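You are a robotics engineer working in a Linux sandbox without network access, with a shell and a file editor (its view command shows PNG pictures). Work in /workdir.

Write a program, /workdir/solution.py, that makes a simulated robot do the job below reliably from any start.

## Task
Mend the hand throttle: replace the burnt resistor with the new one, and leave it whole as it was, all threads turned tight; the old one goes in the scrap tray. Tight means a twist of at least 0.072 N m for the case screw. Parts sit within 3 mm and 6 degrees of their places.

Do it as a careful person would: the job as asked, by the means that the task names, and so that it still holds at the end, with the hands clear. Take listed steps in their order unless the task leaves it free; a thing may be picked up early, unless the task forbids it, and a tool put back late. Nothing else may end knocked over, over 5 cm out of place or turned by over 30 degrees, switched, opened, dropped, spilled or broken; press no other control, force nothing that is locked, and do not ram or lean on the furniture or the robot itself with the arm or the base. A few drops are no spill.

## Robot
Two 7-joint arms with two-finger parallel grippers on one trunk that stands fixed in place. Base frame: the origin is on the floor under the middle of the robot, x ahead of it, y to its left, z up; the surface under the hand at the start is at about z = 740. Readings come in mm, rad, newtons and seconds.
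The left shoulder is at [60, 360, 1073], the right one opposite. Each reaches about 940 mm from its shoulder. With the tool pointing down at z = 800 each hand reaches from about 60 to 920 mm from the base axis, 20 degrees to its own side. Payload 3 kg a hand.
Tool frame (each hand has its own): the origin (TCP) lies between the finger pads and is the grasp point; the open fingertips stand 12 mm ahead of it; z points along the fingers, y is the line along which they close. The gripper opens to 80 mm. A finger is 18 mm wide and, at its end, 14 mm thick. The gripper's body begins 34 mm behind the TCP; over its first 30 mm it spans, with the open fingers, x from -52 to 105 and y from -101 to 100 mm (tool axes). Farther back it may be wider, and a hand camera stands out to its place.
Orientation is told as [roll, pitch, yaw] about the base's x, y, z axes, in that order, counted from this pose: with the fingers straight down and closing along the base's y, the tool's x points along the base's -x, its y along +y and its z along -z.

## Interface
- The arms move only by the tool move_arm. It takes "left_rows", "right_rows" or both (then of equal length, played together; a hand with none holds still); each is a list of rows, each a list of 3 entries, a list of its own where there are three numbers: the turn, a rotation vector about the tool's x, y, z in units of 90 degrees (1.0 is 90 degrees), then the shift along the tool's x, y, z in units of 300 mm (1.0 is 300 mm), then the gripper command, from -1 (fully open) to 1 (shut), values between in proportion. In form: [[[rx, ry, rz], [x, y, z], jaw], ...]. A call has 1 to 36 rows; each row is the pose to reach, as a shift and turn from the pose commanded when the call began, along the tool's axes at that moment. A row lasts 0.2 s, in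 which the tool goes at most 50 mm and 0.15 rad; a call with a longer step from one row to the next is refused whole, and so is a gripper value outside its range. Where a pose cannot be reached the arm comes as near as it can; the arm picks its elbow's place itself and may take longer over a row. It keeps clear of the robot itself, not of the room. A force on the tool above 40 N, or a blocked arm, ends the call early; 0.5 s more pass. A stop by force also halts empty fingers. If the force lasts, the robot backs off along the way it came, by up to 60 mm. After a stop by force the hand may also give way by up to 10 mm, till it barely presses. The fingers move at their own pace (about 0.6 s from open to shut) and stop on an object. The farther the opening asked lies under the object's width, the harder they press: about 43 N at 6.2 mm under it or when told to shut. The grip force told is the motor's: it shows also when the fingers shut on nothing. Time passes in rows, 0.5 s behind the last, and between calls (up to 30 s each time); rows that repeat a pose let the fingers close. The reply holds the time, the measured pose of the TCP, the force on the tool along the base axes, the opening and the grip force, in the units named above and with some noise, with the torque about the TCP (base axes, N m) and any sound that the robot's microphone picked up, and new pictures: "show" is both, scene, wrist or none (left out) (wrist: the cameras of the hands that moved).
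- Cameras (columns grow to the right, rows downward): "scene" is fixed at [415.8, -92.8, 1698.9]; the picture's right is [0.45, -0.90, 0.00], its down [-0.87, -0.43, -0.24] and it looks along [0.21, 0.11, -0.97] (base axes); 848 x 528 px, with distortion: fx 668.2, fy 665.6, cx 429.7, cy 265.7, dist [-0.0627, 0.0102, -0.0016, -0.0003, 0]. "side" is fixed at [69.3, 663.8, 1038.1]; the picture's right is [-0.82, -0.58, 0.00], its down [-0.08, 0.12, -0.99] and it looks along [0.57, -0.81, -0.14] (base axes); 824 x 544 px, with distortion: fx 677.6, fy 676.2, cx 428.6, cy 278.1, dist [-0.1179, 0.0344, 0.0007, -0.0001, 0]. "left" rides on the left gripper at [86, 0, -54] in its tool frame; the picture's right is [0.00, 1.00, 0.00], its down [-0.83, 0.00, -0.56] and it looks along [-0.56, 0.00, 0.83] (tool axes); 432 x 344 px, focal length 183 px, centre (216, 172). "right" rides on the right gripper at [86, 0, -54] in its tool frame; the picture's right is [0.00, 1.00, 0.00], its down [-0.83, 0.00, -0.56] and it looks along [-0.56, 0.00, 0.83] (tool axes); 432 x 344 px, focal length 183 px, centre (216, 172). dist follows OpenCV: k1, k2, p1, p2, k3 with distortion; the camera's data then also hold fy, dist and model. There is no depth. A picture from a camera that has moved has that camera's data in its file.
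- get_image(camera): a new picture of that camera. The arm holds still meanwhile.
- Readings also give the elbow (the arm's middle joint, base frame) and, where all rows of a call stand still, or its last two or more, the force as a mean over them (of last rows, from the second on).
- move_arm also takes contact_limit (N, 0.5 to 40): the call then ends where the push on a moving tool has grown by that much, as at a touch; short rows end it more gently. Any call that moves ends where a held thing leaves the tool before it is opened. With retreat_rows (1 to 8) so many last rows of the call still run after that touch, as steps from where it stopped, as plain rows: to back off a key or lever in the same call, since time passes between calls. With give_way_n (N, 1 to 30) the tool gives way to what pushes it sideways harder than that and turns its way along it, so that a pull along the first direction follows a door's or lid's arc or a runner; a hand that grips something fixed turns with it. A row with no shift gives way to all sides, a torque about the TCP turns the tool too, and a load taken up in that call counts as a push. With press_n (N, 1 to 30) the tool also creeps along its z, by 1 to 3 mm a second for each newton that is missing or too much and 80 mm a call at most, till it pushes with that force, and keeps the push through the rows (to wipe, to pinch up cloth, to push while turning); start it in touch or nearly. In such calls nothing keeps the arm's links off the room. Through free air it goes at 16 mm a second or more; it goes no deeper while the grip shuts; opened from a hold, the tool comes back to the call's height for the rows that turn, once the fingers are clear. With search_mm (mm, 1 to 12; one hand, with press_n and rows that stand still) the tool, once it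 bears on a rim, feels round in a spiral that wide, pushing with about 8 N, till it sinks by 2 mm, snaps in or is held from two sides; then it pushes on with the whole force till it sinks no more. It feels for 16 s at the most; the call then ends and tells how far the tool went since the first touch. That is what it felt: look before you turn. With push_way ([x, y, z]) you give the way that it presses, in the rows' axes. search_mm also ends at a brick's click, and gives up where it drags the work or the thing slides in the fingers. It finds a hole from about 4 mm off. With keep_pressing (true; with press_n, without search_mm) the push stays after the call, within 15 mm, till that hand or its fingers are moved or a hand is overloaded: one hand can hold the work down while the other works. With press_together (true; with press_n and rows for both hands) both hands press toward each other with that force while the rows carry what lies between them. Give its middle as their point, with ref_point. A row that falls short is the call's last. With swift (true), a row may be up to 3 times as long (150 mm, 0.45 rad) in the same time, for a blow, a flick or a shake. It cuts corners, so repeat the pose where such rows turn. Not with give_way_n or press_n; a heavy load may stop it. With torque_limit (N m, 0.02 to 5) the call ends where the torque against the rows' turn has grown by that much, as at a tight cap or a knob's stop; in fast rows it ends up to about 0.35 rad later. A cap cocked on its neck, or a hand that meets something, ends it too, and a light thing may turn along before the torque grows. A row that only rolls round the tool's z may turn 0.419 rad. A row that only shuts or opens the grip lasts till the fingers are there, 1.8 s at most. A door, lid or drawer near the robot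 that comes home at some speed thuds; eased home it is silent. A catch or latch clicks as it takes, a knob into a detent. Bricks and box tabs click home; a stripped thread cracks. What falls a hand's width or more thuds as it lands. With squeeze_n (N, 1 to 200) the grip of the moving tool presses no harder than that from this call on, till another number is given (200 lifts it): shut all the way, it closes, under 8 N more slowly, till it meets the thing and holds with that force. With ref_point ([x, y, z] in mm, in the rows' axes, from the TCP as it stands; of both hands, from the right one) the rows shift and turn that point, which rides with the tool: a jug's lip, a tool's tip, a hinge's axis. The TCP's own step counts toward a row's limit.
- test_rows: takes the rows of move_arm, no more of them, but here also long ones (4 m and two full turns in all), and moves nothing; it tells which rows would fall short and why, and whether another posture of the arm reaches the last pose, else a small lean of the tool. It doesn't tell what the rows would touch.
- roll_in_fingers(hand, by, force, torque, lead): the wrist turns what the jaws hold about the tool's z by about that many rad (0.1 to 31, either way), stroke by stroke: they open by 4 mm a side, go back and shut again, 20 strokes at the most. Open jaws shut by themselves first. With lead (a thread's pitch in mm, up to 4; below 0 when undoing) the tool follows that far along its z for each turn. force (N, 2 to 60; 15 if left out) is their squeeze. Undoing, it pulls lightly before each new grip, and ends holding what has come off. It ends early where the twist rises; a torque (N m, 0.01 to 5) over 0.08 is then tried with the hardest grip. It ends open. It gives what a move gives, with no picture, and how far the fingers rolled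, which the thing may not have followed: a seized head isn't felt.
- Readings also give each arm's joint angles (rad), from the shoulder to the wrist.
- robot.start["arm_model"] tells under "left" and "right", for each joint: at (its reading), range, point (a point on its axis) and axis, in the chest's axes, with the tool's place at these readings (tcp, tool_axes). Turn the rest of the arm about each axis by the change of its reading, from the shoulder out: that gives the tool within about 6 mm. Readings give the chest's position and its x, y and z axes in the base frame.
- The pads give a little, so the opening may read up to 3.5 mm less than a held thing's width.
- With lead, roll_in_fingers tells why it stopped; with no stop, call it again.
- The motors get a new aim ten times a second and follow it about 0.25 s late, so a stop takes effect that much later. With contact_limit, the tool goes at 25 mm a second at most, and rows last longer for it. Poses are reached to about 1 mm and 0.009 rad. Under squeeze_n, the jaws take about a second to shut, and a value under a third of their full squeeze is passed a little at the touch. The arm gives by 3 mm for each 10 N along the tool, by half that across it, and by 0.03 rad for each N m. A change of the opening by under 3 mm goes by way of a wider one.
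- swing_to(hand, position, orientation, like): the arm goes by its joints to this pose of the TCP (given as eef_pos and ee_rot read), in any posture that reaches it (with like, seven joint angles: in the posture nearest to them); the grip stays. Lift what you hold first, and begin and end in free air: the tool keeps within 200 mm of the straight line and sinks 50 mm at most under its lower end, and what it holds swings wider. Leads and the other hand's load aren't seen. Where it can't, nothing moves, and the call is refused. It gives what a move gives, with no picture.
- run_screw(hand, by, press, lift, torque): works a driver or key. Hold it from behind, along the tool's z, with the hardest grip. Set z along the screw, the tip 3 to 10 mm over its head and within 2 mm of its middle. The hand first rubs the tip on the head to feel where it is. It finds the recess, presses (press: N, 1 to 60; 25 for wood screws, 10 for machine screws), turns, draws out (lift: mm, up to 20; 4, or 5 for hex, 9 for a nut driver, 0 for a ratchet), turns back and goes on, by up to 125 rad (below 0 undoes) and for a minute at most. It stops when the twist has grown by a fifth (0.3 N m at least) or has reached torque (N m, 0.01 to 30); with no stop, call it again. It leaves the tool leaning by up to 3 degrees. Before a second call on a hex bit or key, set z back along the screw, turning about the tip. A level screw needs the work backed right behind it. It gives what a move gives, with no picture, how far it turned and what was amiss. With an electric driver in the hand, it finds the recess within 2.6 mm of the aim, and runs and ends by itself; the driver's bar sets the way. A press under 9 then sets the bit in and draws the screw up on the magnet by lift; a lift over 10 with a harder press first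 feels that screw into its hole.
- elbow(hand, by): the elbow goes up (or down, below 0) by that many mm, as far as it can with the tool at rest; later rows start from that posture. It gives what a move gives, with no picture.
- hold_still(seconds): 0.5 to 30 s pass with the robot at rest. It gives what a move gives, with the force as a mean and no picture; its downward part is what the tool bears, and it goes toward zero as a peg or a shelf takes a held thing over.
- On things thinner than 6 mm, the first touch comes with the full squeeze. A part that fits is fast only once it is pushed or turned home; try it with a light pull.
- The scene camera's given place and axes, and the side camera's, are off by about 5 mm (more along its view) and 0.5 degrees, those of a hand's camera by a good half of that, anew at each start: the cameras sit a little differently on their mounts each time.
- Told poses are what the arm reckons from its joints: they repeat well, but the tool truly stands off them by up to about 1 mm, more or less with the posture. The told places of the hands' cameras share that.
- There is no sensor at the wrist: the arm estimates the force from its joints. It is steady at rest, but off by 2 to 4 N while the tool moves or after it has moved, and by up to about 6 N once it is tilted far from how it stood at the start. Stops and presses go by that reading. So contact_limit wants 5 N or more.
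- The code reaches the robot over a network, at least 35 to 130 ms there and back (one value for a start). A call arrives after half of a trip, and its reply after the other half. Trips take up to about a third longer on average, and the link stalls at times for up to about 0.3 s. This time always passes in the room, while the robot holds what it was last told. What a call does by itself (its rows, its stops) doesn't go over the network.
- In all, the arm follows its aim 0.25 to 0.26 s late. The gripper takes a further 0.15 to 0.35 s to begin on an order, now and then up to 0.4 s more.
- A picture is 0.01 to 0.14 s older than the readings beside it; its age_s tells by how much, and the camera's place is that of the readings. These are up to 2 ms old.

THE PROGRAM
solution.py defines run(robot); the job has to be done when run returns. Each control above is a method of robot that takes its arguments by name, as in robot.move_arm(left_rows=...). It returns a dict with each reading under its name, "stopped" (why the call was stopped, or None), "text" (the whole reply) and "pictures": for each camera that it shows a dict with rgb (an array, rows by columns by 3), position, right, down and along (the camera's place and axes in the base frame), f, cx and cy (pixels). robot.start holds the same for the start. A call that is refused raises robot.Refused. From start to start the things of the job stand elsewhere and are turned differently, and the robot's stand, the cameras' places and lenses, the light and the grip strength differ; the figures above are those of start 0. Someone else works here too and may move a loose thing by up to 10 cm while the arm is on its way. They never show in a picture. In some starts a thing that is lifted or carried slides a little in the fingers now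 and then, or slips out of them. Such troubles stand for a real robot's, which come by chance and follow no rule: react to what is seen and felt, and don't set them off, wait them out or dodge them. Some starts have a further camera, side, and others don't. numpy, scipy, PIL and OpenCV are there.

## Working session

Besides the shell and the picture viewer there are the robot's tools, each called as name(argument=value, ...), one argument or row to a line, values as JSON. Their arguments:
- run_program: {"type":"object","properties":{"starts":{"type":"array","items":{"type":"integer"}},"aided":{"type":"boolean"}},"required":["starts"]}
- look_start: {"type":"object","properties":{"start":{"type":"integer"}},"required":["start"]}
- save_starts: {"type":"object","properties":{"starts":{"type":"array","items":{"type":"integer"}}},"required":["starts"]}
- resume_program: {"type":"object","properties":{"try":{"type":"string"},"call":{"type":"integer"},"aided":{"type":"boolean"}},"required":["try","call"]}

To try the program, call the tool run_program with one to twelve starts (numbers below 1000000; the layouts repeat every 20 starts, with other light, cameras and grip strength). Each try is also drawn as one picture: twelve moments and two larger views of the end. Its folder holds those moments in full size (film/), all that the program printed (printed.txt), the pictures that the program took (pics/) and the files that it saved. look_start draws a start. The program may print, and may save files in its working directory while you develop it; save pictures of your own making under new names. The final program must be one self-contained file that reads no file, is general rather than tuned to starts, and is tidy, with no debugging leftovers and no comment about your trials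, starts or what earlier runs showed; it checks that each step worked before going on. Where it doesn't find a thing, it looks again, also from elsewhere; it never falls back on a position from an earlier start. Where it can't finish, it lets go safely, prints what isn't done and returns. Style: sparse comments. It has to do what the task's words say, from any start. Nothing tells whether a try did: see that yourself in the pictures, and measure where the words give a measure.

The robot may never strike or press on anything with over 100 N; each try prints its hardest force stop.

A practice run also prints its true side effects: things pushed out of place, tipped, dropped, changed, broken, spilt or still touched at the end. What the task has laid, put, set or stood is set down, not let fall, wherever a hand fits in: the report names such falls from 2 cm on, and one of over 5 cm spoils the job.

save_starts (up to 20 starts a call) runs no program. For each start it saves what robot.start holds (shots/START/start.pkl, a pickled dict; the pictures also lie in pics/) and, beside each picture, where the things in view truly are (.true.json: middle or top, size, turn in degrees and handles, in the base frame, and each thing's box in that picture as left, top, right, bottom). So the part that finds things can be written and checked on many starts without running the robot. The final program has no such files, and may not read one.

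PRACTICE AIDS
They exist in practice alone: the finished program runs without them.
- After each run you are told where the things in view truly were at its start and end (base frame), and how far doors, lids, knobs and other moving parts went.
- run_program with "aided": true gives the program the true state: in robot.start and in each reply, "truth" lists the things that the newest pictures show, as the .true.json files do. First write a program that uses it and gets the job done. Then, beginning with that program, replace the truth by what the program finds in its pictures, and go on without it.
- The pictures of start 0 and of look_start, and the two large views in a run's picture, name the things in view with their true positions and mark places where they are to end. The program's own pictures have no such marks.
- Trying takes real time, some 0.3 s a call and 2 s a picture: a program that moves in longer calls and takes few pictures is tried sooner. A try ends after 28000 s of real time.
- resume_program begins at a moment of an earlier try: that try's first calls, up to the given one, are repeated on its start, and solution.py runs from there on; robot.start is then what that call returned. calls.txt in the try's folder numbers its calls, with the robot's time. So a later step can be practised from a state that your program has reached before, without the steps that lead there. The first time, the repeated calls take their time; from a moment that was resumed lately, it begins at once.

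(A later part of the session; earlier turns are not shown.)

View /workdir/m0.png

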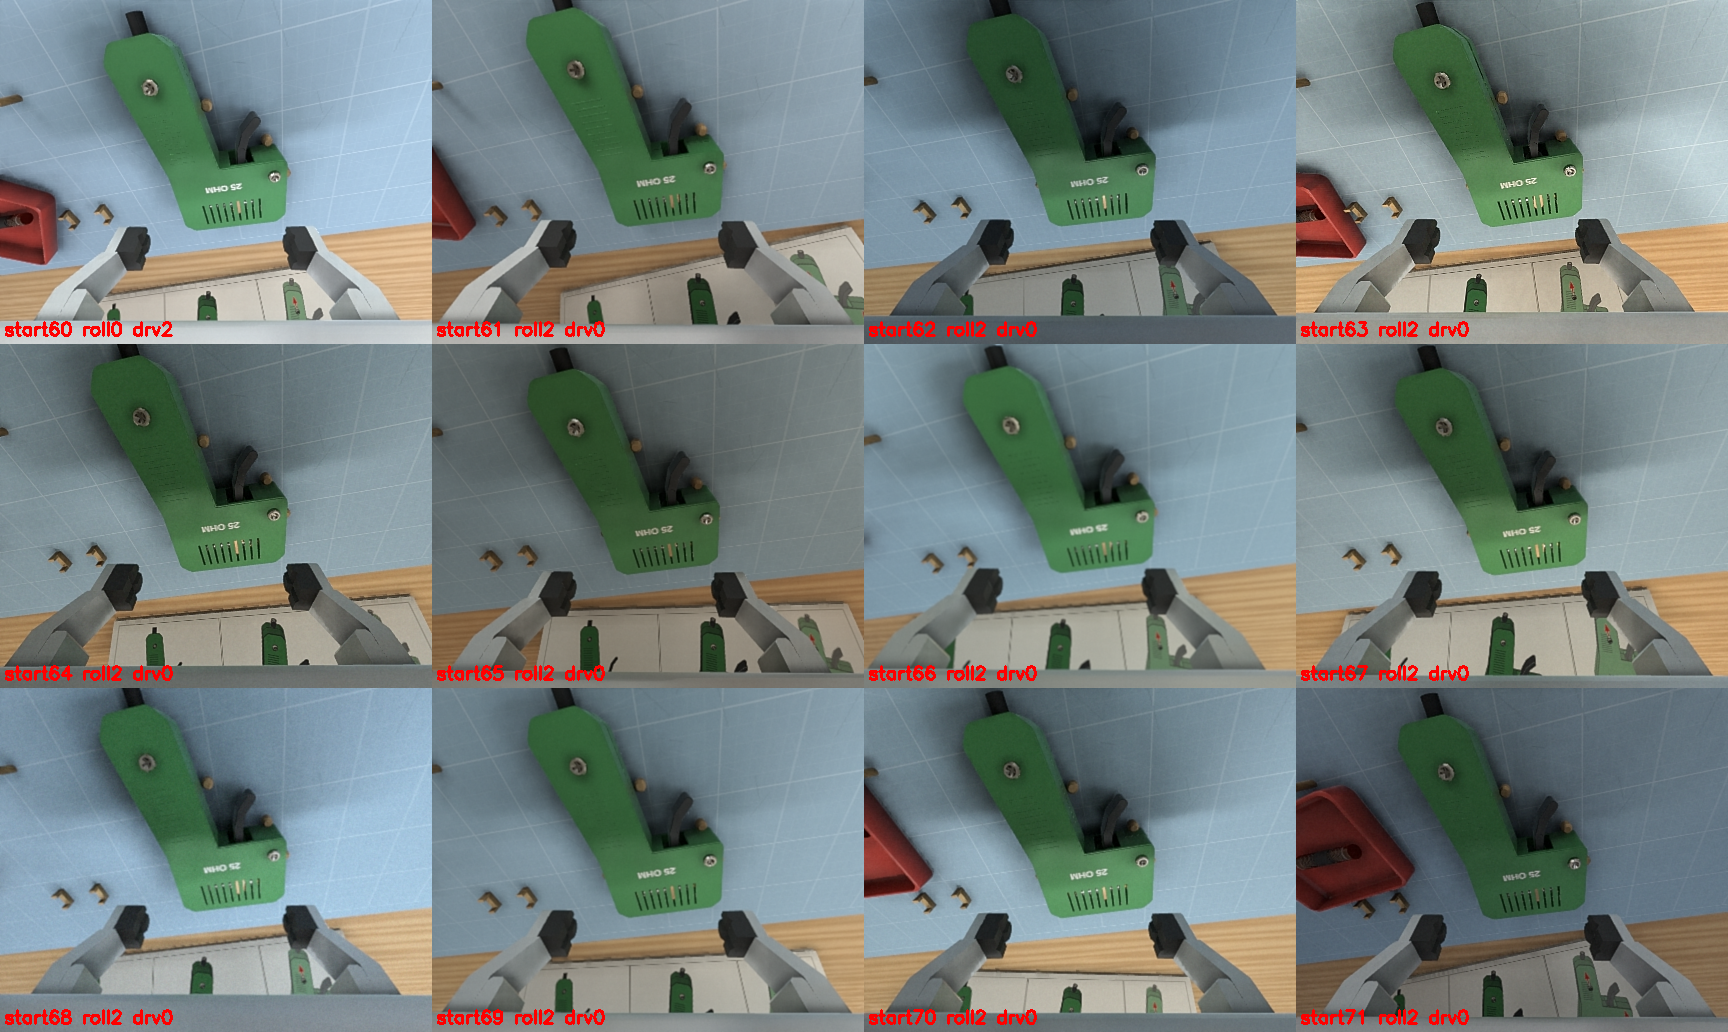

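View /workdir/runs/032_start60/film.png

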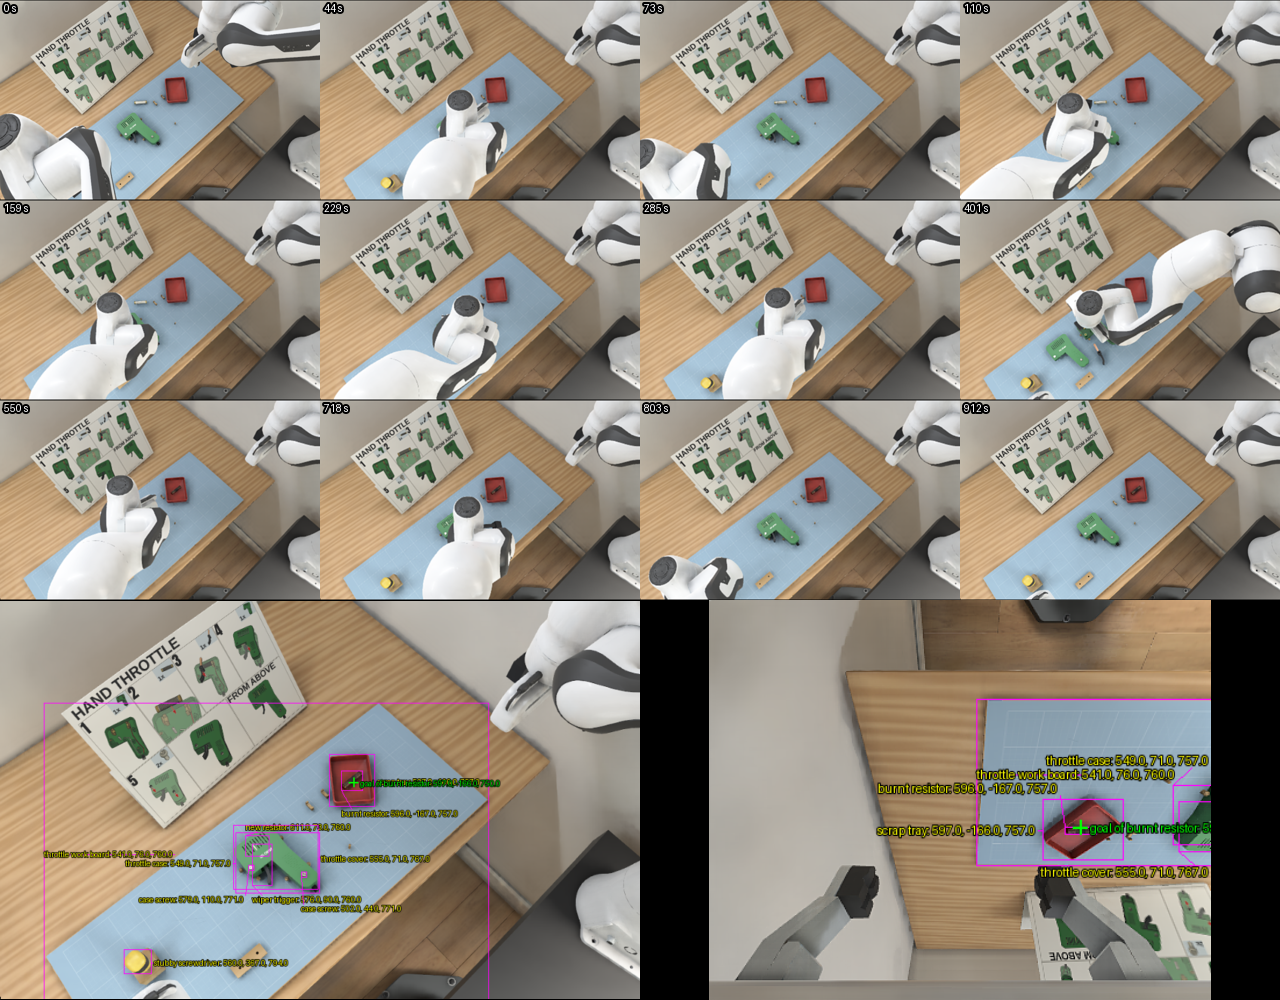

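run_program(
  starts=[72,73,74,75,76,77,78,79,86,98,117,135],
)

```text
start 72: the program ran to its end; ended at 649 s after 414 calls; force stops 0; side effects: none; picture: runs/033_start72/film.png
truly, at the start (base frame, mm): new resistor middle [628.0, 198.0, 752.0], turned 151.0 degrees; wiper trigger middle [625.0, 91.0, 760.0], turned -90.0 degrees; throttle cover middle [605.0, 71.0, 767.0], turned -90.0 degrees; case screw middle [627.0, 111.0, 771.0], turned -90.0 degrees; case screw middle [553.0, 42.0, 771.0], turned -90.0 degrees; burnt resistor middle [661.0, 75.0, 760.0], turned -90.0 degrees; scrap tray inside top [580.0, -210.0, 750.0], turned -90.0 degrees; scrap tray middle [580.0, -210.0, 757.0], turned -90.0 degrees; stubby screwdriver middle [608.0, 371.0, 794.0], turned 76.0 degrees; throttle work board middle [590.0, 75.0, 760.0], turned -90.0 degrees; throttle case middle [599.0, 71.0, 757.0], turned -90.0 degrees
truly, at the end (base frame, mm): new resistor middle [629.0, 198.0, 753.0], turned 151.0 degrees; wiper trigger middle [627.0, 91.0, 761.0], turned -79.0 degrees; throttle cover middle [528.0, 141.0, 760.0], turned -95.0 degrees; case screw middle [552.0, 180.0, 760.0], turned 51.0 degrees; case screw middle [473.0, 118.0, 762.0], turned 31.0 degrees; burnt resistor middle [663.0, 76.0, 760.0], turned -90.0 degrees; scrap tray inside top [581.0, -209.0, 750.0], turned -90.0 degrees; stubby screwdriver middle [609.0, 372.0, 794.0], turned 50.0 degrees; scrap tray middle [581.0, -209.0, 757.0], turned -90.0 degrees; throttle work board middle [591.0, 76.0, 760.0], turned -90.0 degrees
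Stopped because the cover would not go where it belongs. Not done: take the cover off, take the trigger out, scrap the burnt resistor, fit the new resistor, put the trigger back, put the cover back, tighten the screws, set the trigger straight.

start 73: the program ran to its end; ended at 810 s after 419 calls; force stops 0; side effects: none; picture: runs/033_start73/film.png
truly, at the start (base frame, mm): new resistor middle [706.0, -107.0, 752.0], turned 137.0 degrees; wiper trigger middle [625.0, 41.0, 760.0], turned -90.0 degrees; throttle cover middle [605.0, 20.0, 767.0], turned -90.0 degrees; case screw middle [627.0, 61.0, 771.0], turned -90.0 degrees; case screw middle [553.0, -8.0, 771.0], turned -90.0 degrees; scrap tray inside top [669.0, -220.0, 750.0], turned -86.0 degrees; stubby screwdriver middle [609.0, 321.0, 794.0], turned 76.0 degrees; throttle work board middle [590.0, 25.0, 760.0], turned -90.0 degrees; throttle case middle [599.0, 20.0, 757.0], turned -90.0 degrees; scrap tray middle [669.0, -220.0, 757.0], turned -86.0 degrees
truly, at the end (base frame, mm): new resistor middle [662.0, 24.0, 760.0], turned -91.0 degrees; wiper trigger middle [626.0, 41.0, 760.0], turned -92.0 degrees; throttle cover middle [605.0, 21.0, 767.0], turned -91.0 degrees; case screw middle [628.0, 61.0, 771.0], turned 42.0 degrees; case screw middle [553.0, -7.0, 771.0], turned 50.0 degrees; burnt resistor middle [673.0, -220.0, 756.0], turned -91.0 degrees; scrap tray inside top [669.0, -219.0, 750.0], turned -86.0 degrees; stubby screwdriver middle [608.0, 321.0, 794.0], turned 42.0 degrees; scrap tray middle [669.0, -219.0, 757.0], turned -86.0 degrees

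start 74: the program ran to its end; ended at 921 s after 464 calls; force stops 0; side effects: none; picture: runs/033_start74/film.png
truly, at the start (base frame, mm): new resistor middle [627.0, -134.0, 752.0], turned -18.0 degrees; wiper trigger middle [725.0, 41.0, 760.0], turned -90.0 degrees; throttle cover middle [705.0, 21.0, 767.0], turned -90.0 degrees; case screw middle [727.0, 61.0, 771.0], turned -90.0 degrees; case screw middle [653.0, -8.0, 771.0], turned -90.0 degrees; burnt resistor middle [761.0, 25.0, 760.0], turned -90.0 degrees; scrap tray inside top [680.0, -260.0, 750.0], turned -90.0 degrees; stubby screwdriver middle [708.0, 321.0, 794.0], turned 76.0 degrees; scrap tray middle [680.0, -260.0, 757.0], turned -90.0 degrees; throttle work board middle [690.0, 25.0, 760.0], turned -90.0 degrees; throttle case middle [699.0, 21.0, 757.0], turned -90.0 degrees
truly, at the end (base frame, mm): new resistor middle [761.0, 22.0, 760.0], turned -93.0 degrees; wiper trigger middle [726.0, 39.0, 760.0], turned -93.0 degrees; throttle cover middle [706.0, 20.0, 767.0], turned -93.0 degrees; case screw middle [729.0, 60.0, 771.0], turned 110.0 degrees; case screw middle [652.0, -6.0, 771.0], turned 39.0 degrees; burnt resistor middle [682.0, -258.0, 757.0], turned -91.0 degrees; scrap tray inside top [680.0, -260.0, 750.0], turned -90.0 degrees; stubby screwdriver middle [712.0, 317.0, 794.0], turned 119.0 degrees; scrap tray middle [680.0, -260.0, 757.0], turned -90.0 degrees

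start 75: the program ran to its end; ended at 933 s after 471 calls; force stops 0; side effects: none; picture: runs/033_start75/film.png
truly, at the start (base frame, mm): new resistor middle [779.0, 102.0, 752.0], turned 34.0 degrees; wiper trigger middle [675.0, 91.0, 760.0], turned -90.0 degrees; throttle cover middle [655.0, 71.0, 767.0], turned -90.0 degrees; case screw middle [677.0, 111.0, 771.0], turned -90.0 degrees; case screw middle [603.0, 42.0, 771.0], turned -90.0 degrees; burnt resistor middle [711.0, 75.0, 760.0], turned -90.0 degrees; scrap tray inside top [630.0, -210.0, 750.0], turned -90.0 degrees; scrap tray middle [630.0, -210.0, 757.0], turned -90.0 degrees; stubby screwdriver middle [658.0, 371.0, 794.0], turned 76.0 degrees; throttle case middle [649.0, 71.0, 757.0], turned -90.0 degrees; throttle work board middle [640.0, 75.0, 760.0], turned -90.0 degrees; throttle leaflet middle [973.0, -47.0, 873.0], turned -77.0 degrees
truly, at the end (base frame, mm): new resistor middle [712.0, 73.0, 760.0], turned -92.0 degrees; wiper trigger middle [677.0, 90.0, 760.0], turned -93.0 degrees; throttle cover middle [656.0, 71.0, 767.0], turned -92.0 degrees; case screw middle [679.0, 110.0, 771.0], turned -9.0 degrees; case screw middle [603.0, 44.0, 771.0], turned 30.0 degrees; burnt resistor middle [635.0, -211.0, 756.0], turned -90.0 degrees; scrap tray inside top [631.0, -210.0, 750.0], turned -90.0 degrees; stubby screwdriver middle [664.0, 369.0, 794.0], turned 128.0 degrees; scrap tray middle [631.0, -210.0, 757.0], turned -90.0 degrees

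start 76: the program ran to its end; ended at 910 s after 465 calls; force stops 0; side effects: none; picture: runs/033_start76/film.png
truly, at the start (base frame, mm): new resistor middle [653.0, -33.0, 752.0], turned -162.0 degrees; wiper trigger middle [725.0, 91.0, 760.0], turned -90.0 degrees; throttle cover middle [705.0, 71.0, 767.0], turned -90.0 degrees; case screw middle [727.0, 111.0, 771.0], turned -90.0 degrees; case screw middle [653.0, 42.0, 771.0], turned -90.0 degrees; burnt resistor middle [761.0, 75.0, 760.0], turned -90.0 degrees; scrap tray inside top [680.0, -210.0, 750.0], turned -90.0 degrees; stubby screwdriver middle [708.0, 371.0, 794.0], turned 76.0 degrees; scrap tray middle [680.0, -210.0, 757.0], turned -90.0 degrees; throttle work board middle [690.0, 75.0, 760.0], turned -90.0 degrees
truly, at the end (base frame, mm): new resistor middle [760.0, 74.0, 760.0], turned 88.0 degrees; wiper trigger middle [724.0, 91.0, 760.0], turned -92.0 degrees; throttle cover middle [703.0, 72.0, 767.0], turned -92.0 degrees; case screw middle [727.0, 112.0, 771.0], turned 33.0 degrees; case screw middle [651.0, 45.0, 771.0], turned 8.0 degrees; burnt resistor middle [684.0, -208.0, 757.0], turned -90.0 degrees; scrap tray inside top [681.0, -209.0, 750.0], turned -90.0 degrees; stubby screwdriver middle [713.0, 372.0, 794.0], turned 128.0 degrees; scrap tray middle [681.0, -209.0, 757.0], turned -90.0 degrees

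start 77: the program ran to its end; ended at 958 s after 464 calls; force stops 0; side effects: none; picture: runs/033_start77/film.png
truly, at the start (base frame, mm): new resistor middle [653.0, -14.0, 752.0], turned -163.0 degrees; wiper trigger middle [775.0, 91.0, 760.0], turned -90.0 degrees; throttle cover middle [755.0, 70.0, 767.0], turned -90.0 degrees; case screw middle [777.0, 111.0, 771.0], turned -90.0 degrees; case screw middle [703.0, 42.0, 771.0], turned -90.0 degrees; scrap tray inside top [730.0, -210.0, 750.0], turned -90.0 degrees; scrap tray middle [730.0, -210.0, 757.0], turned -90.0 degrees; stubby screwdriver middle [759.0, 371.0, 794.0], turned 76.0 degrees; throttle work board middle [740.0, 75.0, 760.0], turned -90.0 degrees; throttle case middle [749.0, 70.0, 757.0], turned -90.0 degrees
truly, at the end (base frame, mm): new resistor middle [809.0, 72.0, 760.0], turned 88.0 degrees; wiper trigger middle [774.0, 89.0, 760.0], turned -92.0 degrees; throttle cover middle [753.0, 70.0, 767.0], turned -92.0 degrees; case screw middle [776.0, 110.0, 771.0], turned 54.0 degrees; case screw middle [700.0, 43.0, 771.0], turned -31.0 degrees; burnt resistor middle [729.0, -210.0, 757.0], turned -91.0 degrees; scrap tray inside top [730.0, -210.0, 750.0], turned -90.0 degrees; stubby screwdriver middle [762.0, 368.0, 794.0], turned 131.0 degrees; scrap tray middle [730.0, -210.0, 757.0], turned -90.0 degrees

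start 78: the program ran to its end; ended at 906 s after 465 calls; force stops 0; side effects: none; picture: runs/033_start78/film.png
truly, at the start (base frame, mm): new resistor middle [614.0, -37.0, 752.0], turned -14.0 degrees; wiper trigger middle [775.0, 41.0, 760.0], turned -90.0 degrees; throttle cover middle [755.0, 21.0, 767.0], turned -90.0 degrees; case screw middle [777.0, 61.0, 771.0], turned -90.0 degrees; case screw middle [703.0, -8.0, 771.0], turned -90.0 degrees; scrap tray inside top [730.0, -260.0, 750.0], turned -90.0 degrees; stubby screwdriver middle [758.0, 321.0, 794.0], turned 76.0 degrees; throttle work board middle [740.0, 25.0, 760.0], turned -90.0 degrees; scrap tray middle [730.0, -260.0, 757.0], turned -90.0 degrees; throttle case middle [749.0, 21.0, 757.0], turned -90.0 degrees
truly, at the end (base frame, mm): new resistor middle [812.0, 22.0, 760.0], turned -91.0 degrees; wiper trigger middle [776.0, 38.0, 760.0], turned -91.0 degrees; throttle cover middle [756.0, 18.0, 767.0], turned -91.0 degrees; case screw middle [778.0, 59.0, 771.0], turned 15.0 degrees; case screw middle [704.0, -9.0, 771.0], turned 46.0 degrees; burnt resistor middle [729.0, -261.0, 757.0], turned -92.0 degrees; scrap tray inside top [731.0, -260.0, 750.0], turned -90.0 degrees; stubby screwdriver middle [759.0, 321.0, 794.0], turned 37.0 degrees; scrap tray middle [731.0, -260.0, 757.0], turned -90.0 degrees

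start 79: the program ran to its end; ended at 876 s after 439 calls; force stops 0; side effects: none; picture: runs/033_start79/film.png
truly, at the start (base frame, mm): new resistor middle [664.0, -123.0, 752.0], turned 102.0 degrees; wiper trigger middle [725.0, -9.0, 760.0], turned -90.0 degrees; throttle cover middle [705.0, -29.0, 767.0], turned -90.0 degrees; case screw middle [727.0, 11.0, 771.0], turned -90.0 degrees; case screw middle [653.0, -58.0, 771.0], turned -90.0 degrees; burnt resistor middle [761.0, -25.0, 760.0], turned -90.0 degrees; scrap tray inside top [708.0, -248.0, 750.0], turned 54.0 degrees; stubby screwdriver middle [708.0, 271.0, 794.0], turned 76.0 degrees; scrap tray middle [708.0, -248.0, 757.0], turned 54.0 degrees; throttle work board middle [690.0, -25.0, 760.0], turned -90.0 degrees; throttle case middle [699.0, -29.0, 757.0], turned -90.0 degrees
truly, at the end (base frame, mm): new resistor middle [762.0, -25.0, 760.0], turned 88.0 degrees; wiper trigger middle [727.0, -9.0, 760.0], turned -93.0 degrees; throttle cover middle [706.0, -28.0, 767.0], turned -92.0 degrees; case screw middle [730.0, 11.0, 771.0], turned 63.0 degrees; case screw middle [653.0, -55.0, 771.0], turned 45.0 degrees; burnt resistor middle [708.0, -247.0, 757.0], turned -92.0 degrees; scrap tray inside top [709.0, -246.0, 750.0], turned 54.0 degrees; stubby screwdriver middle [709.0, 273.0, 794.0], turned 33.0 degrees; scrap tray middle [709.0, -246.0, 757.0], turned 54.0 degrees

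start 86: the program ran to its end; ended at 848 s after 439 calls; force stops 0; side effects: none; picture: runs/033_start86/film.png
truly, at the start (base frame, mm): new resistor middle [851.0, -204.0, 752.0], turned -21.0 degrees; wiper trigger middle [775.0, -9.0, 760.0], turned -90.0 degrees; throttle cover middle [755.0, -29.0, 767.0], turned -90.0 degrees; case screw middle [777.0, 11.0, 771.0], turned -90.0 degrees; case screw middle [703.0, -58.0, 771.0], turned -90.0 degrees; scrap tray inside top [730.0, -310.0, 750.0], turned -90.0 degrees; scrap tray middle [730.0, -310.0, 757.0], turned -90.0 degrees; stubby screwdriver middle [758.0, 271.0, 794.0], turned 76.0 degrees
truly, at the end (base frame, mm): new resistor middle [811.0, -27.0, 760.0], turned 88.0 degrees; wiper trigger middle [776.0, -10.0, 760.0], turned -93.0 degrees; throttle cover middle [755.0, -29.0, 767.0], turned -92.0 degrees; case screw middle [778.0, 10.0, 771.0], turned -1.0 degrees; case screw middle [702.0, -56.0, 771.0], turned 50.0 degrees; burnt resistor middle [731.0, -310.0, 757.0], turned -90.0 degrees; scrap tray inside top [731.0, -310.0, 750.0], turned -90.0 degrees; scrap tray middle [731.0, -310.0, 757.0], turned -90.0 degrees; stubby screwdriver middle [758.0, 272.0, 794.0], turned 44.0 degrees

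start 98: the program ran to its end; ended at 1079 s after 538 calls; force stops 0; side effects: none; picture: runs/033_start98/film.png
truly, at the start (base frame, mm): new resistor middle [614.0, -37.0, 752.0], turned -14.0 degrees; wiper trigger middle [775.0, 41.0, 760.0], turned -90.0 degrees; throttle cover middle [755.0, 20.0, 767.0], turned -90.0 degrees; case screw middle [777.0, 61.0, 771.0], turned -90.0 degrees; case screw middle [703.0, -8.0, 771.0], turned -90.0 degrees; scrap tray inside top [730.0, -260.0, 750.0], turned -90.0 degrees; stubby screwdriver middle [759.0, 321.0, 794.0], turned 76.0 degrees; scrap tray middle [730.0, -260.0, 757.0], turned -90.0 degrees; throttle work board middle [740.0, 25.0, 760.0], turned -90.0 degrees; throttle case middle [749.0, 20.0, 757.0], turned -90.0 degrees
truly, at the end (base frame, mm): new resistor middle [810.0, 22.0, 760.0], turned -91.0 degrees; wiper trigger middle [774.0, 39.0, 760.0], turned -91.0 degrees; throttle cover middle [754.0, 19.0, 767.0], turned -91.0 degrees; case screw middle [777.0, 59.0, 771.0], turned 9.0 degrees; case screw middle [701.0, -8.0, 771.0], turned 26.0 degrees; burnt resistor middle [728.0, -260.0, 756.0], turned -91.0 degrees; scrap tray inside top [731.0, -260.0, 750.0], turned -90.0 degrees; stubby screwdriver middle [762.0, 318.0, 794.0], turned 128.0 degrees; scrap tray middle [731.0, -260.0, 757.0], turned -90.0 degrees

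start 117: the program ran to its end; ended at 880 s after 436 calls; force stops 0; side effects: none; picture: runs/033_start117/film.png
truly, at the start (base frame, mm): new resistor middle [653.0, -14.0, 752.0], turned -163.0 degrees; wiper trigger middle [775.0, 91.0, 760.0], turned -90.0 degrees; throttle cover middle [755.0, 71.0, 767.0], turned -90.0 degrees; case screw middle [777.0, 111.0, 771.0], turned -90.0 degrees; case screw middle [703.0, 42.0, 771.0], turned -90.0 degrees; burnt resistor middle [811.0, 75.0, 760.0], turned -90.0 degrees; scrap tray inside top [730.0, -210.0, 750.0], turned -90.0 degrees; stubby screwdriver middle [758.0, 371.0, 794.0], turned 76.0 degrees; scrap tray middle [730.0, -210.0, 757.0], turned -90.0 degrees; throttle work board middle [740.0, 75.0, 760.0], turned -90.0 degrees; throttle case middle [749.0, 71.0, 757.0], turned -90.0 degrees
truly, at the end (base frame, mm): new resistor middle [812.0, 78.0, 760.0], turned 91.0 degrees; wiper trigger middle [776.0, 93.0, 760.0], turned -90.0 degrees; throttle cover middle [756.0, 73.0, 767.0], turned -89.0 degrees; case screw middle [778.0, 113.0, 771.0], turned 65.0 degrees; case screw middle [704.0, 44.0, 771.0], turned 78.0 degrees; burnt resistor middle [732.0, -208.0, 757.0], turned -90.0 degrees; scrap tray inside top [732.0, -209.0, 750.0], turned -90.0 degrees; stubby screwdriver middle [759.0, 373.0, 794.0], turned 33.0 degrees; scrap tray middle [732.0, -209.0, 757.0], turned -90.0 degrees

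start 135: the program ran to its end; ended at 930 s after 467 calls; force stops 0; side effects: none; picture: runs/033_start135/film.png
truly, at the start (base frame, mm): new resistor middle [779.0, 102.0, 752.0], turned 34.0 degrees; wiper trigger middle [675.0, 91.0, 760.0], turned -90.0 degrees; throttle cover middle [655.0, 71.0, 767.0], turned -90.0 degrees; case screw middle [677.0, 111.0, 771.0], turned -90.0 degrees; case screw middle [603.0, 42.0, 771.0], turned -90.0 degrees; scrap tray inside top [630.0, -210.0, 750.0], turned -90.0 degrees; stubby screwdriver middle [658.0, 371.0, 794.0], turned 76.0 degrees; scrap tray middle [630.0, -210.0, 757.0], turned -90.0 degrees; throttle case middle [649.0, 71.0, 757.0], turned -90.0 degrees; throttle work board middle [640.0, 75.0, 760.0], turned -90.0 degrees
truly, at the end (base frame, mm): new resistor middle [709.0, 73.0, 760.0], turned -92.0 degrees; wiper trigger middle [674.0, 90.0, 760.0], turned -92.0 degrees; throttle cover middle [653.0, 71.0, 767.0], turned -91.0 degrees; case screw middle [676.0, 110.0, 771.0], turned -19.0 degrees; case screw middle [600.0, 44.0, 771.0], turned 42.0 degrees; burnt resistor middle [633.0, -212.0, 757.0], turned -90.0 degrees; scrap tray inside top [631.0, -210.0, 750.0], turned -90.0 degrees; stubby screwdriver middle [662.0, 369.0, 794.0], turned 125.0 degrees; scrap tray middle [631.0, -210.0, 757.0], turned -90.0 degrees
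```

```bash
cd /workdir; cmp solution.py /tmp/solution_032.py && echo same; ls runs/033_start72/pics/*.png | xargs -n1 basename | tr '\n' ' ' | cut -c1-1500; echo; grep get_image runs/033_start72/calls.txt | awk '{printf "%s@%s ", $1, $2}' | cut -c1-1200
```

```text
same
000_left.png 000_right.png 000_scene.png 000_side.png 004_left.png 015_right.png 017_right.png 020_right.png 022_right.png 033_left.png 035_left.png 038_left.png 040_left.png 043_left.png 045_left.png 048_left.png 050_left.png 102_left.png 147_left.png 149_left.png 151_left.png 153_left.png 156_left.png 163_left.png 165_left.png 172_left.png 174_left.png 181_left.png 184_left.png 186_left.png 188_left.png 190_left.png 198_left.png 204_left.png 206_left.png 214_left.png 216_left.png 218_left.png 220_left.png 222_left.png 230_left.png 236_left.png 238_left.png 246_left.png 248_left.png 250_left.png 252_left.png 254_left.png 262_left.png 268_left.png 270_left.png 277_left.png 279_left.png 282_left.png 284_left.png 286_left.png 293_left.png 299_left.png 302_left.png 310_left.png 312_left.png 314_left.png 316_left.png 318_left.png 326_left.png 329_left.png 331_left.png 338_left.png 340_left.png 343_left.png 345_left.png 347_left.png 354_left.png 357_left.png 359_left.png 367_left.png 369_left.png 371_left.png 373_left.png 375_left.png 382_left.png 389_left.png 391_left.png 398_left.png 400_left.png 402_left.png 404_left.png 406_left.png 414_left.png 420_left.png 422_left.png 429_left.png 431_left.png 433_left.png 435_left.png 438_left.png 445_left.png 451_left.png 453_left.png 

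3@6.8 12@24.1 14@27.2 16@31.6 18@34.0 26@50.8 28@53.8 30@58.3 32@60.5 34@63.4 36@66.9 38@70.0 40@72.6 79@174.0 117@266.8 119@270.1 121@273.1 123@276.5 125@279.3 132@288.3 134@289.8 140@296.9 142@297.8 149@307.2 151@310.5 153@313.7 155@316.2 157@318.8 164@328.3 170@335.3 172@336.2 179@345.2 181@348.7 183@351.8 185@354.3 187@356.9 194@366.5 200@373.6 202@374.6 209@383.8 211@387.0 213@390.1 215@392.6 217@395.5 224@404.9 230@411.9 232@413.0 239@422.0 241@425.3 243@428.4 245@430.9 247@433.6 254@443.1 260@450.2 262@451.2 270@461.7 272@465.0 274@468.0 276@470.6 278@473.2 285@482.6 288@486.5 290@487.6 297@497.1 299@500.3 301@503.5 303@506.0 305@508.7 312@518.1 315@521.9 317@522.9 324@532.4 326@535.7 328@538.7 330@541.2 332@543.9 339@553.3 345@560.6 347@561.5 354@570.5 356@573.8 358@576.9 360@579.4 362@582.1 369@591.1 375@598.3 377@599.2 384@608.3 386@611.6 388@614.7 390@617.2 392@619.9 399@629.3 405@636.4 407@637.3 
```

View /workdir/runs/033_start72/film.png

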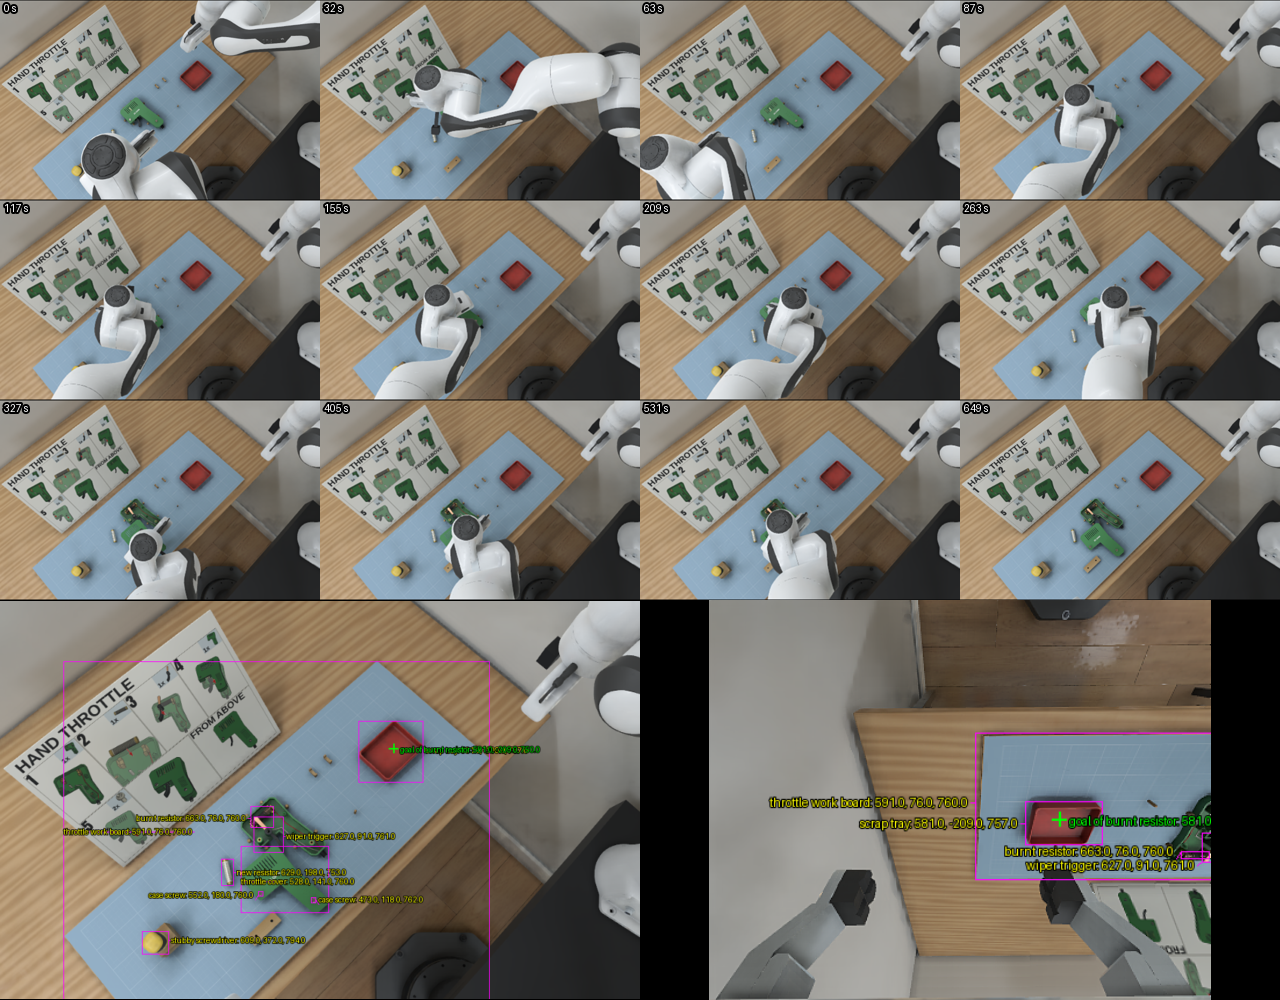

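```bash
cd /workdir; ls runs | tail -30; ls runs/033_start72; cat runs/033_start72/printed.txt; wc -l src/*.py
```

```text
031_start47
031_start49
031_start50
031_start56
031_start58
031_start59
032_start60
032_start61
032_start62
032_start63
032_start64
032_start65
032_start66
032_start67
032_start68
032_start69
032_start70
032_start71
033_start117
033_start135
033_start72
033_start73
033_start74
033_start75
033_start76
033_start77
033_start78
033_start79
033_start86
033_start98
calls.txt
film
film.png
pics
printed.txt
solution.py
Stopped because the cover would not go where it belongs. Not done: take the cover off, take the trigger out, scrap the burnt resistor, fit the new resistor, put the trigger back, put the cover back, tighten the screws, set the trigger straight.
  175 src/s1_head.py
   80 src/s2_models.py
  243 src/s3_view.py
  233 src/s4_arm.py
  230 src/s5_job.py
  243 src/s6_parts.py
  265 src/s7_screws.py
 1469 total
```

```bash
cd /workdir; cat src/s5_job.py
```

```text
class Bench:
    """The two arms, and what they have seen of the things on the board."""

    def __init__(self, robot):
        self.robot = robot
        readings = dict(robot.start)
        self.posts = []
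        self.arms = self.left, self.right = [Arm(robot, readings, self.posts, side) for side in ("left", "right")]
        self.case = None
        self.seen = {}
        self.views = []

    def use(self, arm):
        (self.right if arm is self.left else self.left).park()
        if abs(arm.read("joint angles")[2]) > 0.4:
            arm.park()
        return arm

    def find_throttle(self):
        arm = self.use(self.left)
        pictures = self.robot.start["pictures"]
        views = [View(pictures[name], BOARD_TOP) for name in ("left", "right", "scene") if name in pictures]
        for lookout in (None, (560, 150), (700, 0), (420, 0), (560, -150)):
            if lookout:
                views = [arm.look_at(lookout, height=300, ahead=0)]
            places = [place for view in views for place in spot(view, THROTTLE, (600, 0), 450, count=1)]
            for pose, _ in sorted(places, key=lambda place: -place[1]):
                view = arm.look_at(pose(THROTTLE.middle), height=150)
                for pose, _ in spot(view, THROTTLE, pose.p, 150, count=1):
                    pose, match = fit([view], THROTTLE.pieces, pose, (15, 15, 15, 0, 0, 15), (10, 6, 3, 2))
                    if match > 0.6:
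                        self.case = pose
                        return
        raise Trouble("the throttle was not found")

    def calibrate(self, arm):
        """Feels the height of the cover, then works out the camera's mounting from views all round."""
        self.use(arm)
        arm.open_on_the_way(0)
        target = self.case * downward((-12, -30, COVER_TOP + TIP))
        arm.travel(target.raised(20))
        rise = arm.touch(target, doubt=8)
        if abs(rise) > 9:
            raise Trouble("the throttle was not felt where it was seen")
        rise += self.case.p[2]
        arm.floor += rise
        arm.aim = arm.aim.raised(-rise)
        self.case = self.case.raised(-self.case.p[2])
        arm.go(arm.aim.raised(20))
        for _ in range(3):
            middle = self.case(THROTTLE.middle)
            views = [arm.look_at(middle, self.case.yaw + arm.sign * yaw, height, ahead, arm.sign * aside)
                     for yaw, height, ahead, aside in CALIBRATION_VIEWS]
            pose, match = fit(views, THROTTLE.pieces, self.case, (15, 15, 0, 0, 0, 15), (10, 6, 3, 2, 2), arm.trim)
            if match > 0.7:
                self.case = pose
                return
            arm.trim[:] = 0
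            self.find_case(arm, THROTTLE)
        raise Trouble(f"the {arm.side} camera could not be set up")

    def see_case(self, arm, part, height=85, yaw=-10, sure_match=0.5):
        """Measures where the open or closed case lies now. Returns whether it was recognised."""
        view = arm.look_at(self.case(THROTTLE.middle), self.case.yaw + yaw, height)
        pose, match = fit([view], part.pieces, self.case, reach=(8, 4, 2))
        if match < sure_match:
            places = [place for place, _ in spot(view, part, self.case.p, 130, count=2)]
            for place in sorted(places, key=lambda place: length(place.p - self.case.p))[:1]:
                pose, match = fit([view], part.pieces, place, reach=(8, 4, 2))
                match -= 0.1
        if match >= sure_match:
            self.case = pose
        return match >= sure_match

    def find_case(self, arm, part):
        for height, yaw in ((85, -10), (110, -50 * arm.sign), (200, 0)):
            if self.see_case(arm, part, height, yaw):
                return
        raise Trouble(f"the {part.name} was not found")

    def overview(self, arm, side, ahead=10):
        return arm.look_at(self.case((0, side, 0)), self.case.yaw, 200, ahead)

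    def find_driver(self, arm):
        """The pose of the screwdriver where it stands upright, if it does."""
        for side in (280, 200, 380, 100):
            for guess, _ in spot(self.overview(arm, side, 40), DRIVER, self.case((0, side, 0)), 180, count=2):
                views = [arm.look_at(guess.p, self.case.yaw + yaw, 150, ahead=25) for yaw in (-90, 0)]
                pose, match = fit(views, DRIVER.pieces[-1:], guess, (20, 20, 12, 0, 0, 0), (12, 6, 3, 3))
                if match > 0.4:
                    self.posts[:] = [pose]
                    return pose
        return None

    def guesses(self, part):
        """Rough places of a part: where it was last, then from one lookout after another."""
        if part in self.seen:
            yield self.seen[part]
        for side, ahead in ((-150, -15), (110, -15), (-110, -55), (130, 40), (-300, 10), (280, 0), (0, -55)):
            view = self.overview(self.use(self.right if side < 0 else self.left), side, ahead)
            for pose, score in spot(view, part, self.case((0, side, 0)), 330, count=2):
                if score > 0.5 and self.may_lie(part, pose):
                    yield pose

    def may_lie(self, part, pose):
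        on_board = inside(WORK_AREA, self.case.inverse([pose.p]))[0] and -8 < pose.p[2] - part.rest < 35
        return on_board and distance_to(pose, self.posts) > 45

    def over_case(self, point, margin=0.0):
        return inside(OUTLINE, self.case.inverse([point]), margin)[0]

    def at_home(self, part, pose):
        if not part.home:
            return False
        offset = (self.case * part.home).inverse * pose
        slope = np.degrees(np.arcsin(abs(pose.R[2, 0]))) if part.period == 180 else offset.lean
        return length(offset.p) < 3.5 and slope < 6 and abs(wrap(offset.yaw, part.period)) < 20

    def explain(self, views, part, guess):
        """The best fit near a guess, with the benefit of the doubt for lying flat or in its own place."""
        pose, match = fit(views, part.pieces, guess, part.slack)
        fits = [(pose, match)]
        if not self.over_case(pose(part.middle)):
            flat, match = fit(views, part.pieces, part.flat(pose), (8, 8, 0, 0, 0, 8))
            fits.append((flat, match + 0.1))
        elif part.home:
            home = self.case * part.home
            homely, match = fit(views, part.pieces, home, (1.5, 1.5, 1, 0, 0, 15 if part is TRIGGER else 2), (4, 2))
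            if length(homely.p - home.p) < 2.5:
                fits.append((level(home.p, homely.yaw), match + 0.2))
        return best((pose, match * self.may_lie(part, pose)) for pose, match in fits)

    def short_of_leaflet(self, point):
        return self.case(np.minimum(self.case.inverse(point), (95, np.inf, np.inf)))

    def measure(self, arm, part, guess):
        """The pose of a part at or near the guess and how well it matches, from two pictures close by.

        The case is measured first, unless something that lies on it hides it.
        """
        to_be_fitted = part is not BURNT and arm.spare(downward(self.case.p)) > -80
        if part is COVER and distance_to(guess, [self.case]) < 25:
            self.see_case(arm, THROTTLE, sure_match=0.7)
        elif part.home and (to_be_fitted or self.over_case(guess.p, 60)):
            with suppress(Trouble):
                self.find_case(arm, CASE)
        for _ in range(3):
            point = self.short_of_leaflet(guess(part.middle))
            self.views = [arm.look_at(point, self.case.yaw - 10 - extra * arm.sign, part.viewing_height, 15)
                          for extra in (90, 0)]
            pose, match = self.explain(self.views, part, guess)
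            if match < 0.8:
                roughs = [rough for height in part.heights
                          for rough, _ in spot(self.views[1], part, guess.p, 150, part.rest + height, 2)]
                pose, match = best([(pose, match)] + [self.explain(self.views, part, rough) for rough in roughs])
            if match < 0.45 or length((pose.p - guess.p)[:2]) < 30:
                break
            guess = pose
        return pose, match

    def arms_for(self, tool):
        """The arms that reach a tool pose, the left one first unless it has to stretch."""
        arms = sorted(self.arms, key=lambda arm: -min(arm.spare(tool), 25))
        return arms[:1] + [arm for arm in arms[1:] if arm.spare(tool) > 15]

    def locate(self, part, liked, trusted=True):
        """Finds a part, if possible with one of the liked arms. Returns the arm that saw it and its pose.

        A fair match will do where the part is trusted to be, or once every other guess has been tried.
        """
        expected, sightings = [self.seen[part]] if trusted and part in self.seen else [], []

        def second_thoughts():
            for pose, _ in sorted(sightings, key=lambda sighting: -sighting[1])[:2]:
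                expected.append(pose)
                yield pose

        fresh = (guess for guess in self.guesses(part) if distance_to(guess, [pose for pose, _ in sightings]) > 12)
        for guess in chain(fresh, second_thoughts()):
            able = self.arms_for(downward(guess(part.middle) + TIP * UP))
            arm = self.use(next((arm for arm in liked if arm in able), able[0]))
            pose, match = self.measure(arm, part, guess)
            stray = distance_to(pose, expected)
            if match > (0.52 if stray < 12 else 0.62 if stray < 60 else part.sure_match):
                self.seen[part] = pose
                return arm, pose
            sightings.append((pose, match))
        raise Trouble(f"the {part.name} was not found")

    def footprints(self, but):
        """The pieces of the other parts where they were last seen."""
        return [pose(corners) for part, pose in self.seen.items() if part is not but for corners, _ in part.pieces]

    def clutter(self, part, pose):
        """Points on top of whatever stands near a part that has just been measured."""
        points = ground(pose.p, 66, 3)
        points = points[bare_board(self.views, points, self.footprints(part), part.swollen(pose)) == 0]
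        points = points[~inside(OUTLINE, self.case.inverse(points), 3)]
        return np.vstack([points + 20 * UP, self.case(CASE_TOPS)])

    def rooms(self, views, part, pose):
        """Places with room for a part and the fingers, the handiest first."""
        taken = self.footprints(part) + [self.case(corners) for corners, _ in CASE.pieces]
        room = clearance(views, self.case.p, taken, None if self.at_home(part, pose) else part.swollen(pose))
        fingers = [grip.tool(prism(rectangle(-9, 9, -grip.width / 2 - 20, grip.width / 2 + 20), 0))
                   for grip in part.grips]
        hull = cv2.convexHull(np.vstack([part.corners, *fingers])[:, :2].astype(np.float32))[:, 0]
        shape = ground((0, 0), 100, 8).reshape(-1, 3)
        shape = np.vstack([shape[inside(hull, shape)], prism(hull, 0)])
        places = ground(self.case.p, 320, 10).reshape(-1, 3) + part.rest * UP
        options = []
        for extra in (0, -30, 30, -60, 60, -90, 90):
            turned = level((0, 0, 0), pose.yaw + extra)
            gap = room(places[:, None] + turned(shape)).min(1)
            cost = np.linalg.norm(places - pose.p, axis=1) + abs(extra) + 8 * np.maximum(0, 25 - gap)
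            options += [(cost[k], turned.shifted(places[k])) for k in np.flatnonzero(gap > 6)]
        return [place for _, place in sorted(options, key=lambda option: option[0])]

    def free_place(self, arm, part, pose, held, taker):
        """Where an arm can lay a part down within the taker's reach, clear of the leaflet and the screwdriver."""
        side = float(np.clip(self.case.inverse(pose.p)[1] + 100 * arm.sign, -150, 150))
        views = [arm.look_at(self.case((30, side / 2, 0)), self.case.yaw - 60 * arm.sign, 150)]
        for side, ahead, spare, leeway in ((side, -20, 40, 0), (-side / 2, -50, 25, 5), (side, 50, 10, 15)):
            views.append(self.overview(arm, side, ahead))
            for place in self.rooms(views, part, pose):
                tool = place * held.inverse
                clear = self.case.inverse(tool.p)[0] < 60 + leeway and distance_to(tool, self.posts) > 155 - leeway
                if clear and arm.reaches(tool) and taker.spare(downward(tool.p)) > spare:
                    return place
        raise Trouble(f"there is no room to lay the {part.name} down")
```

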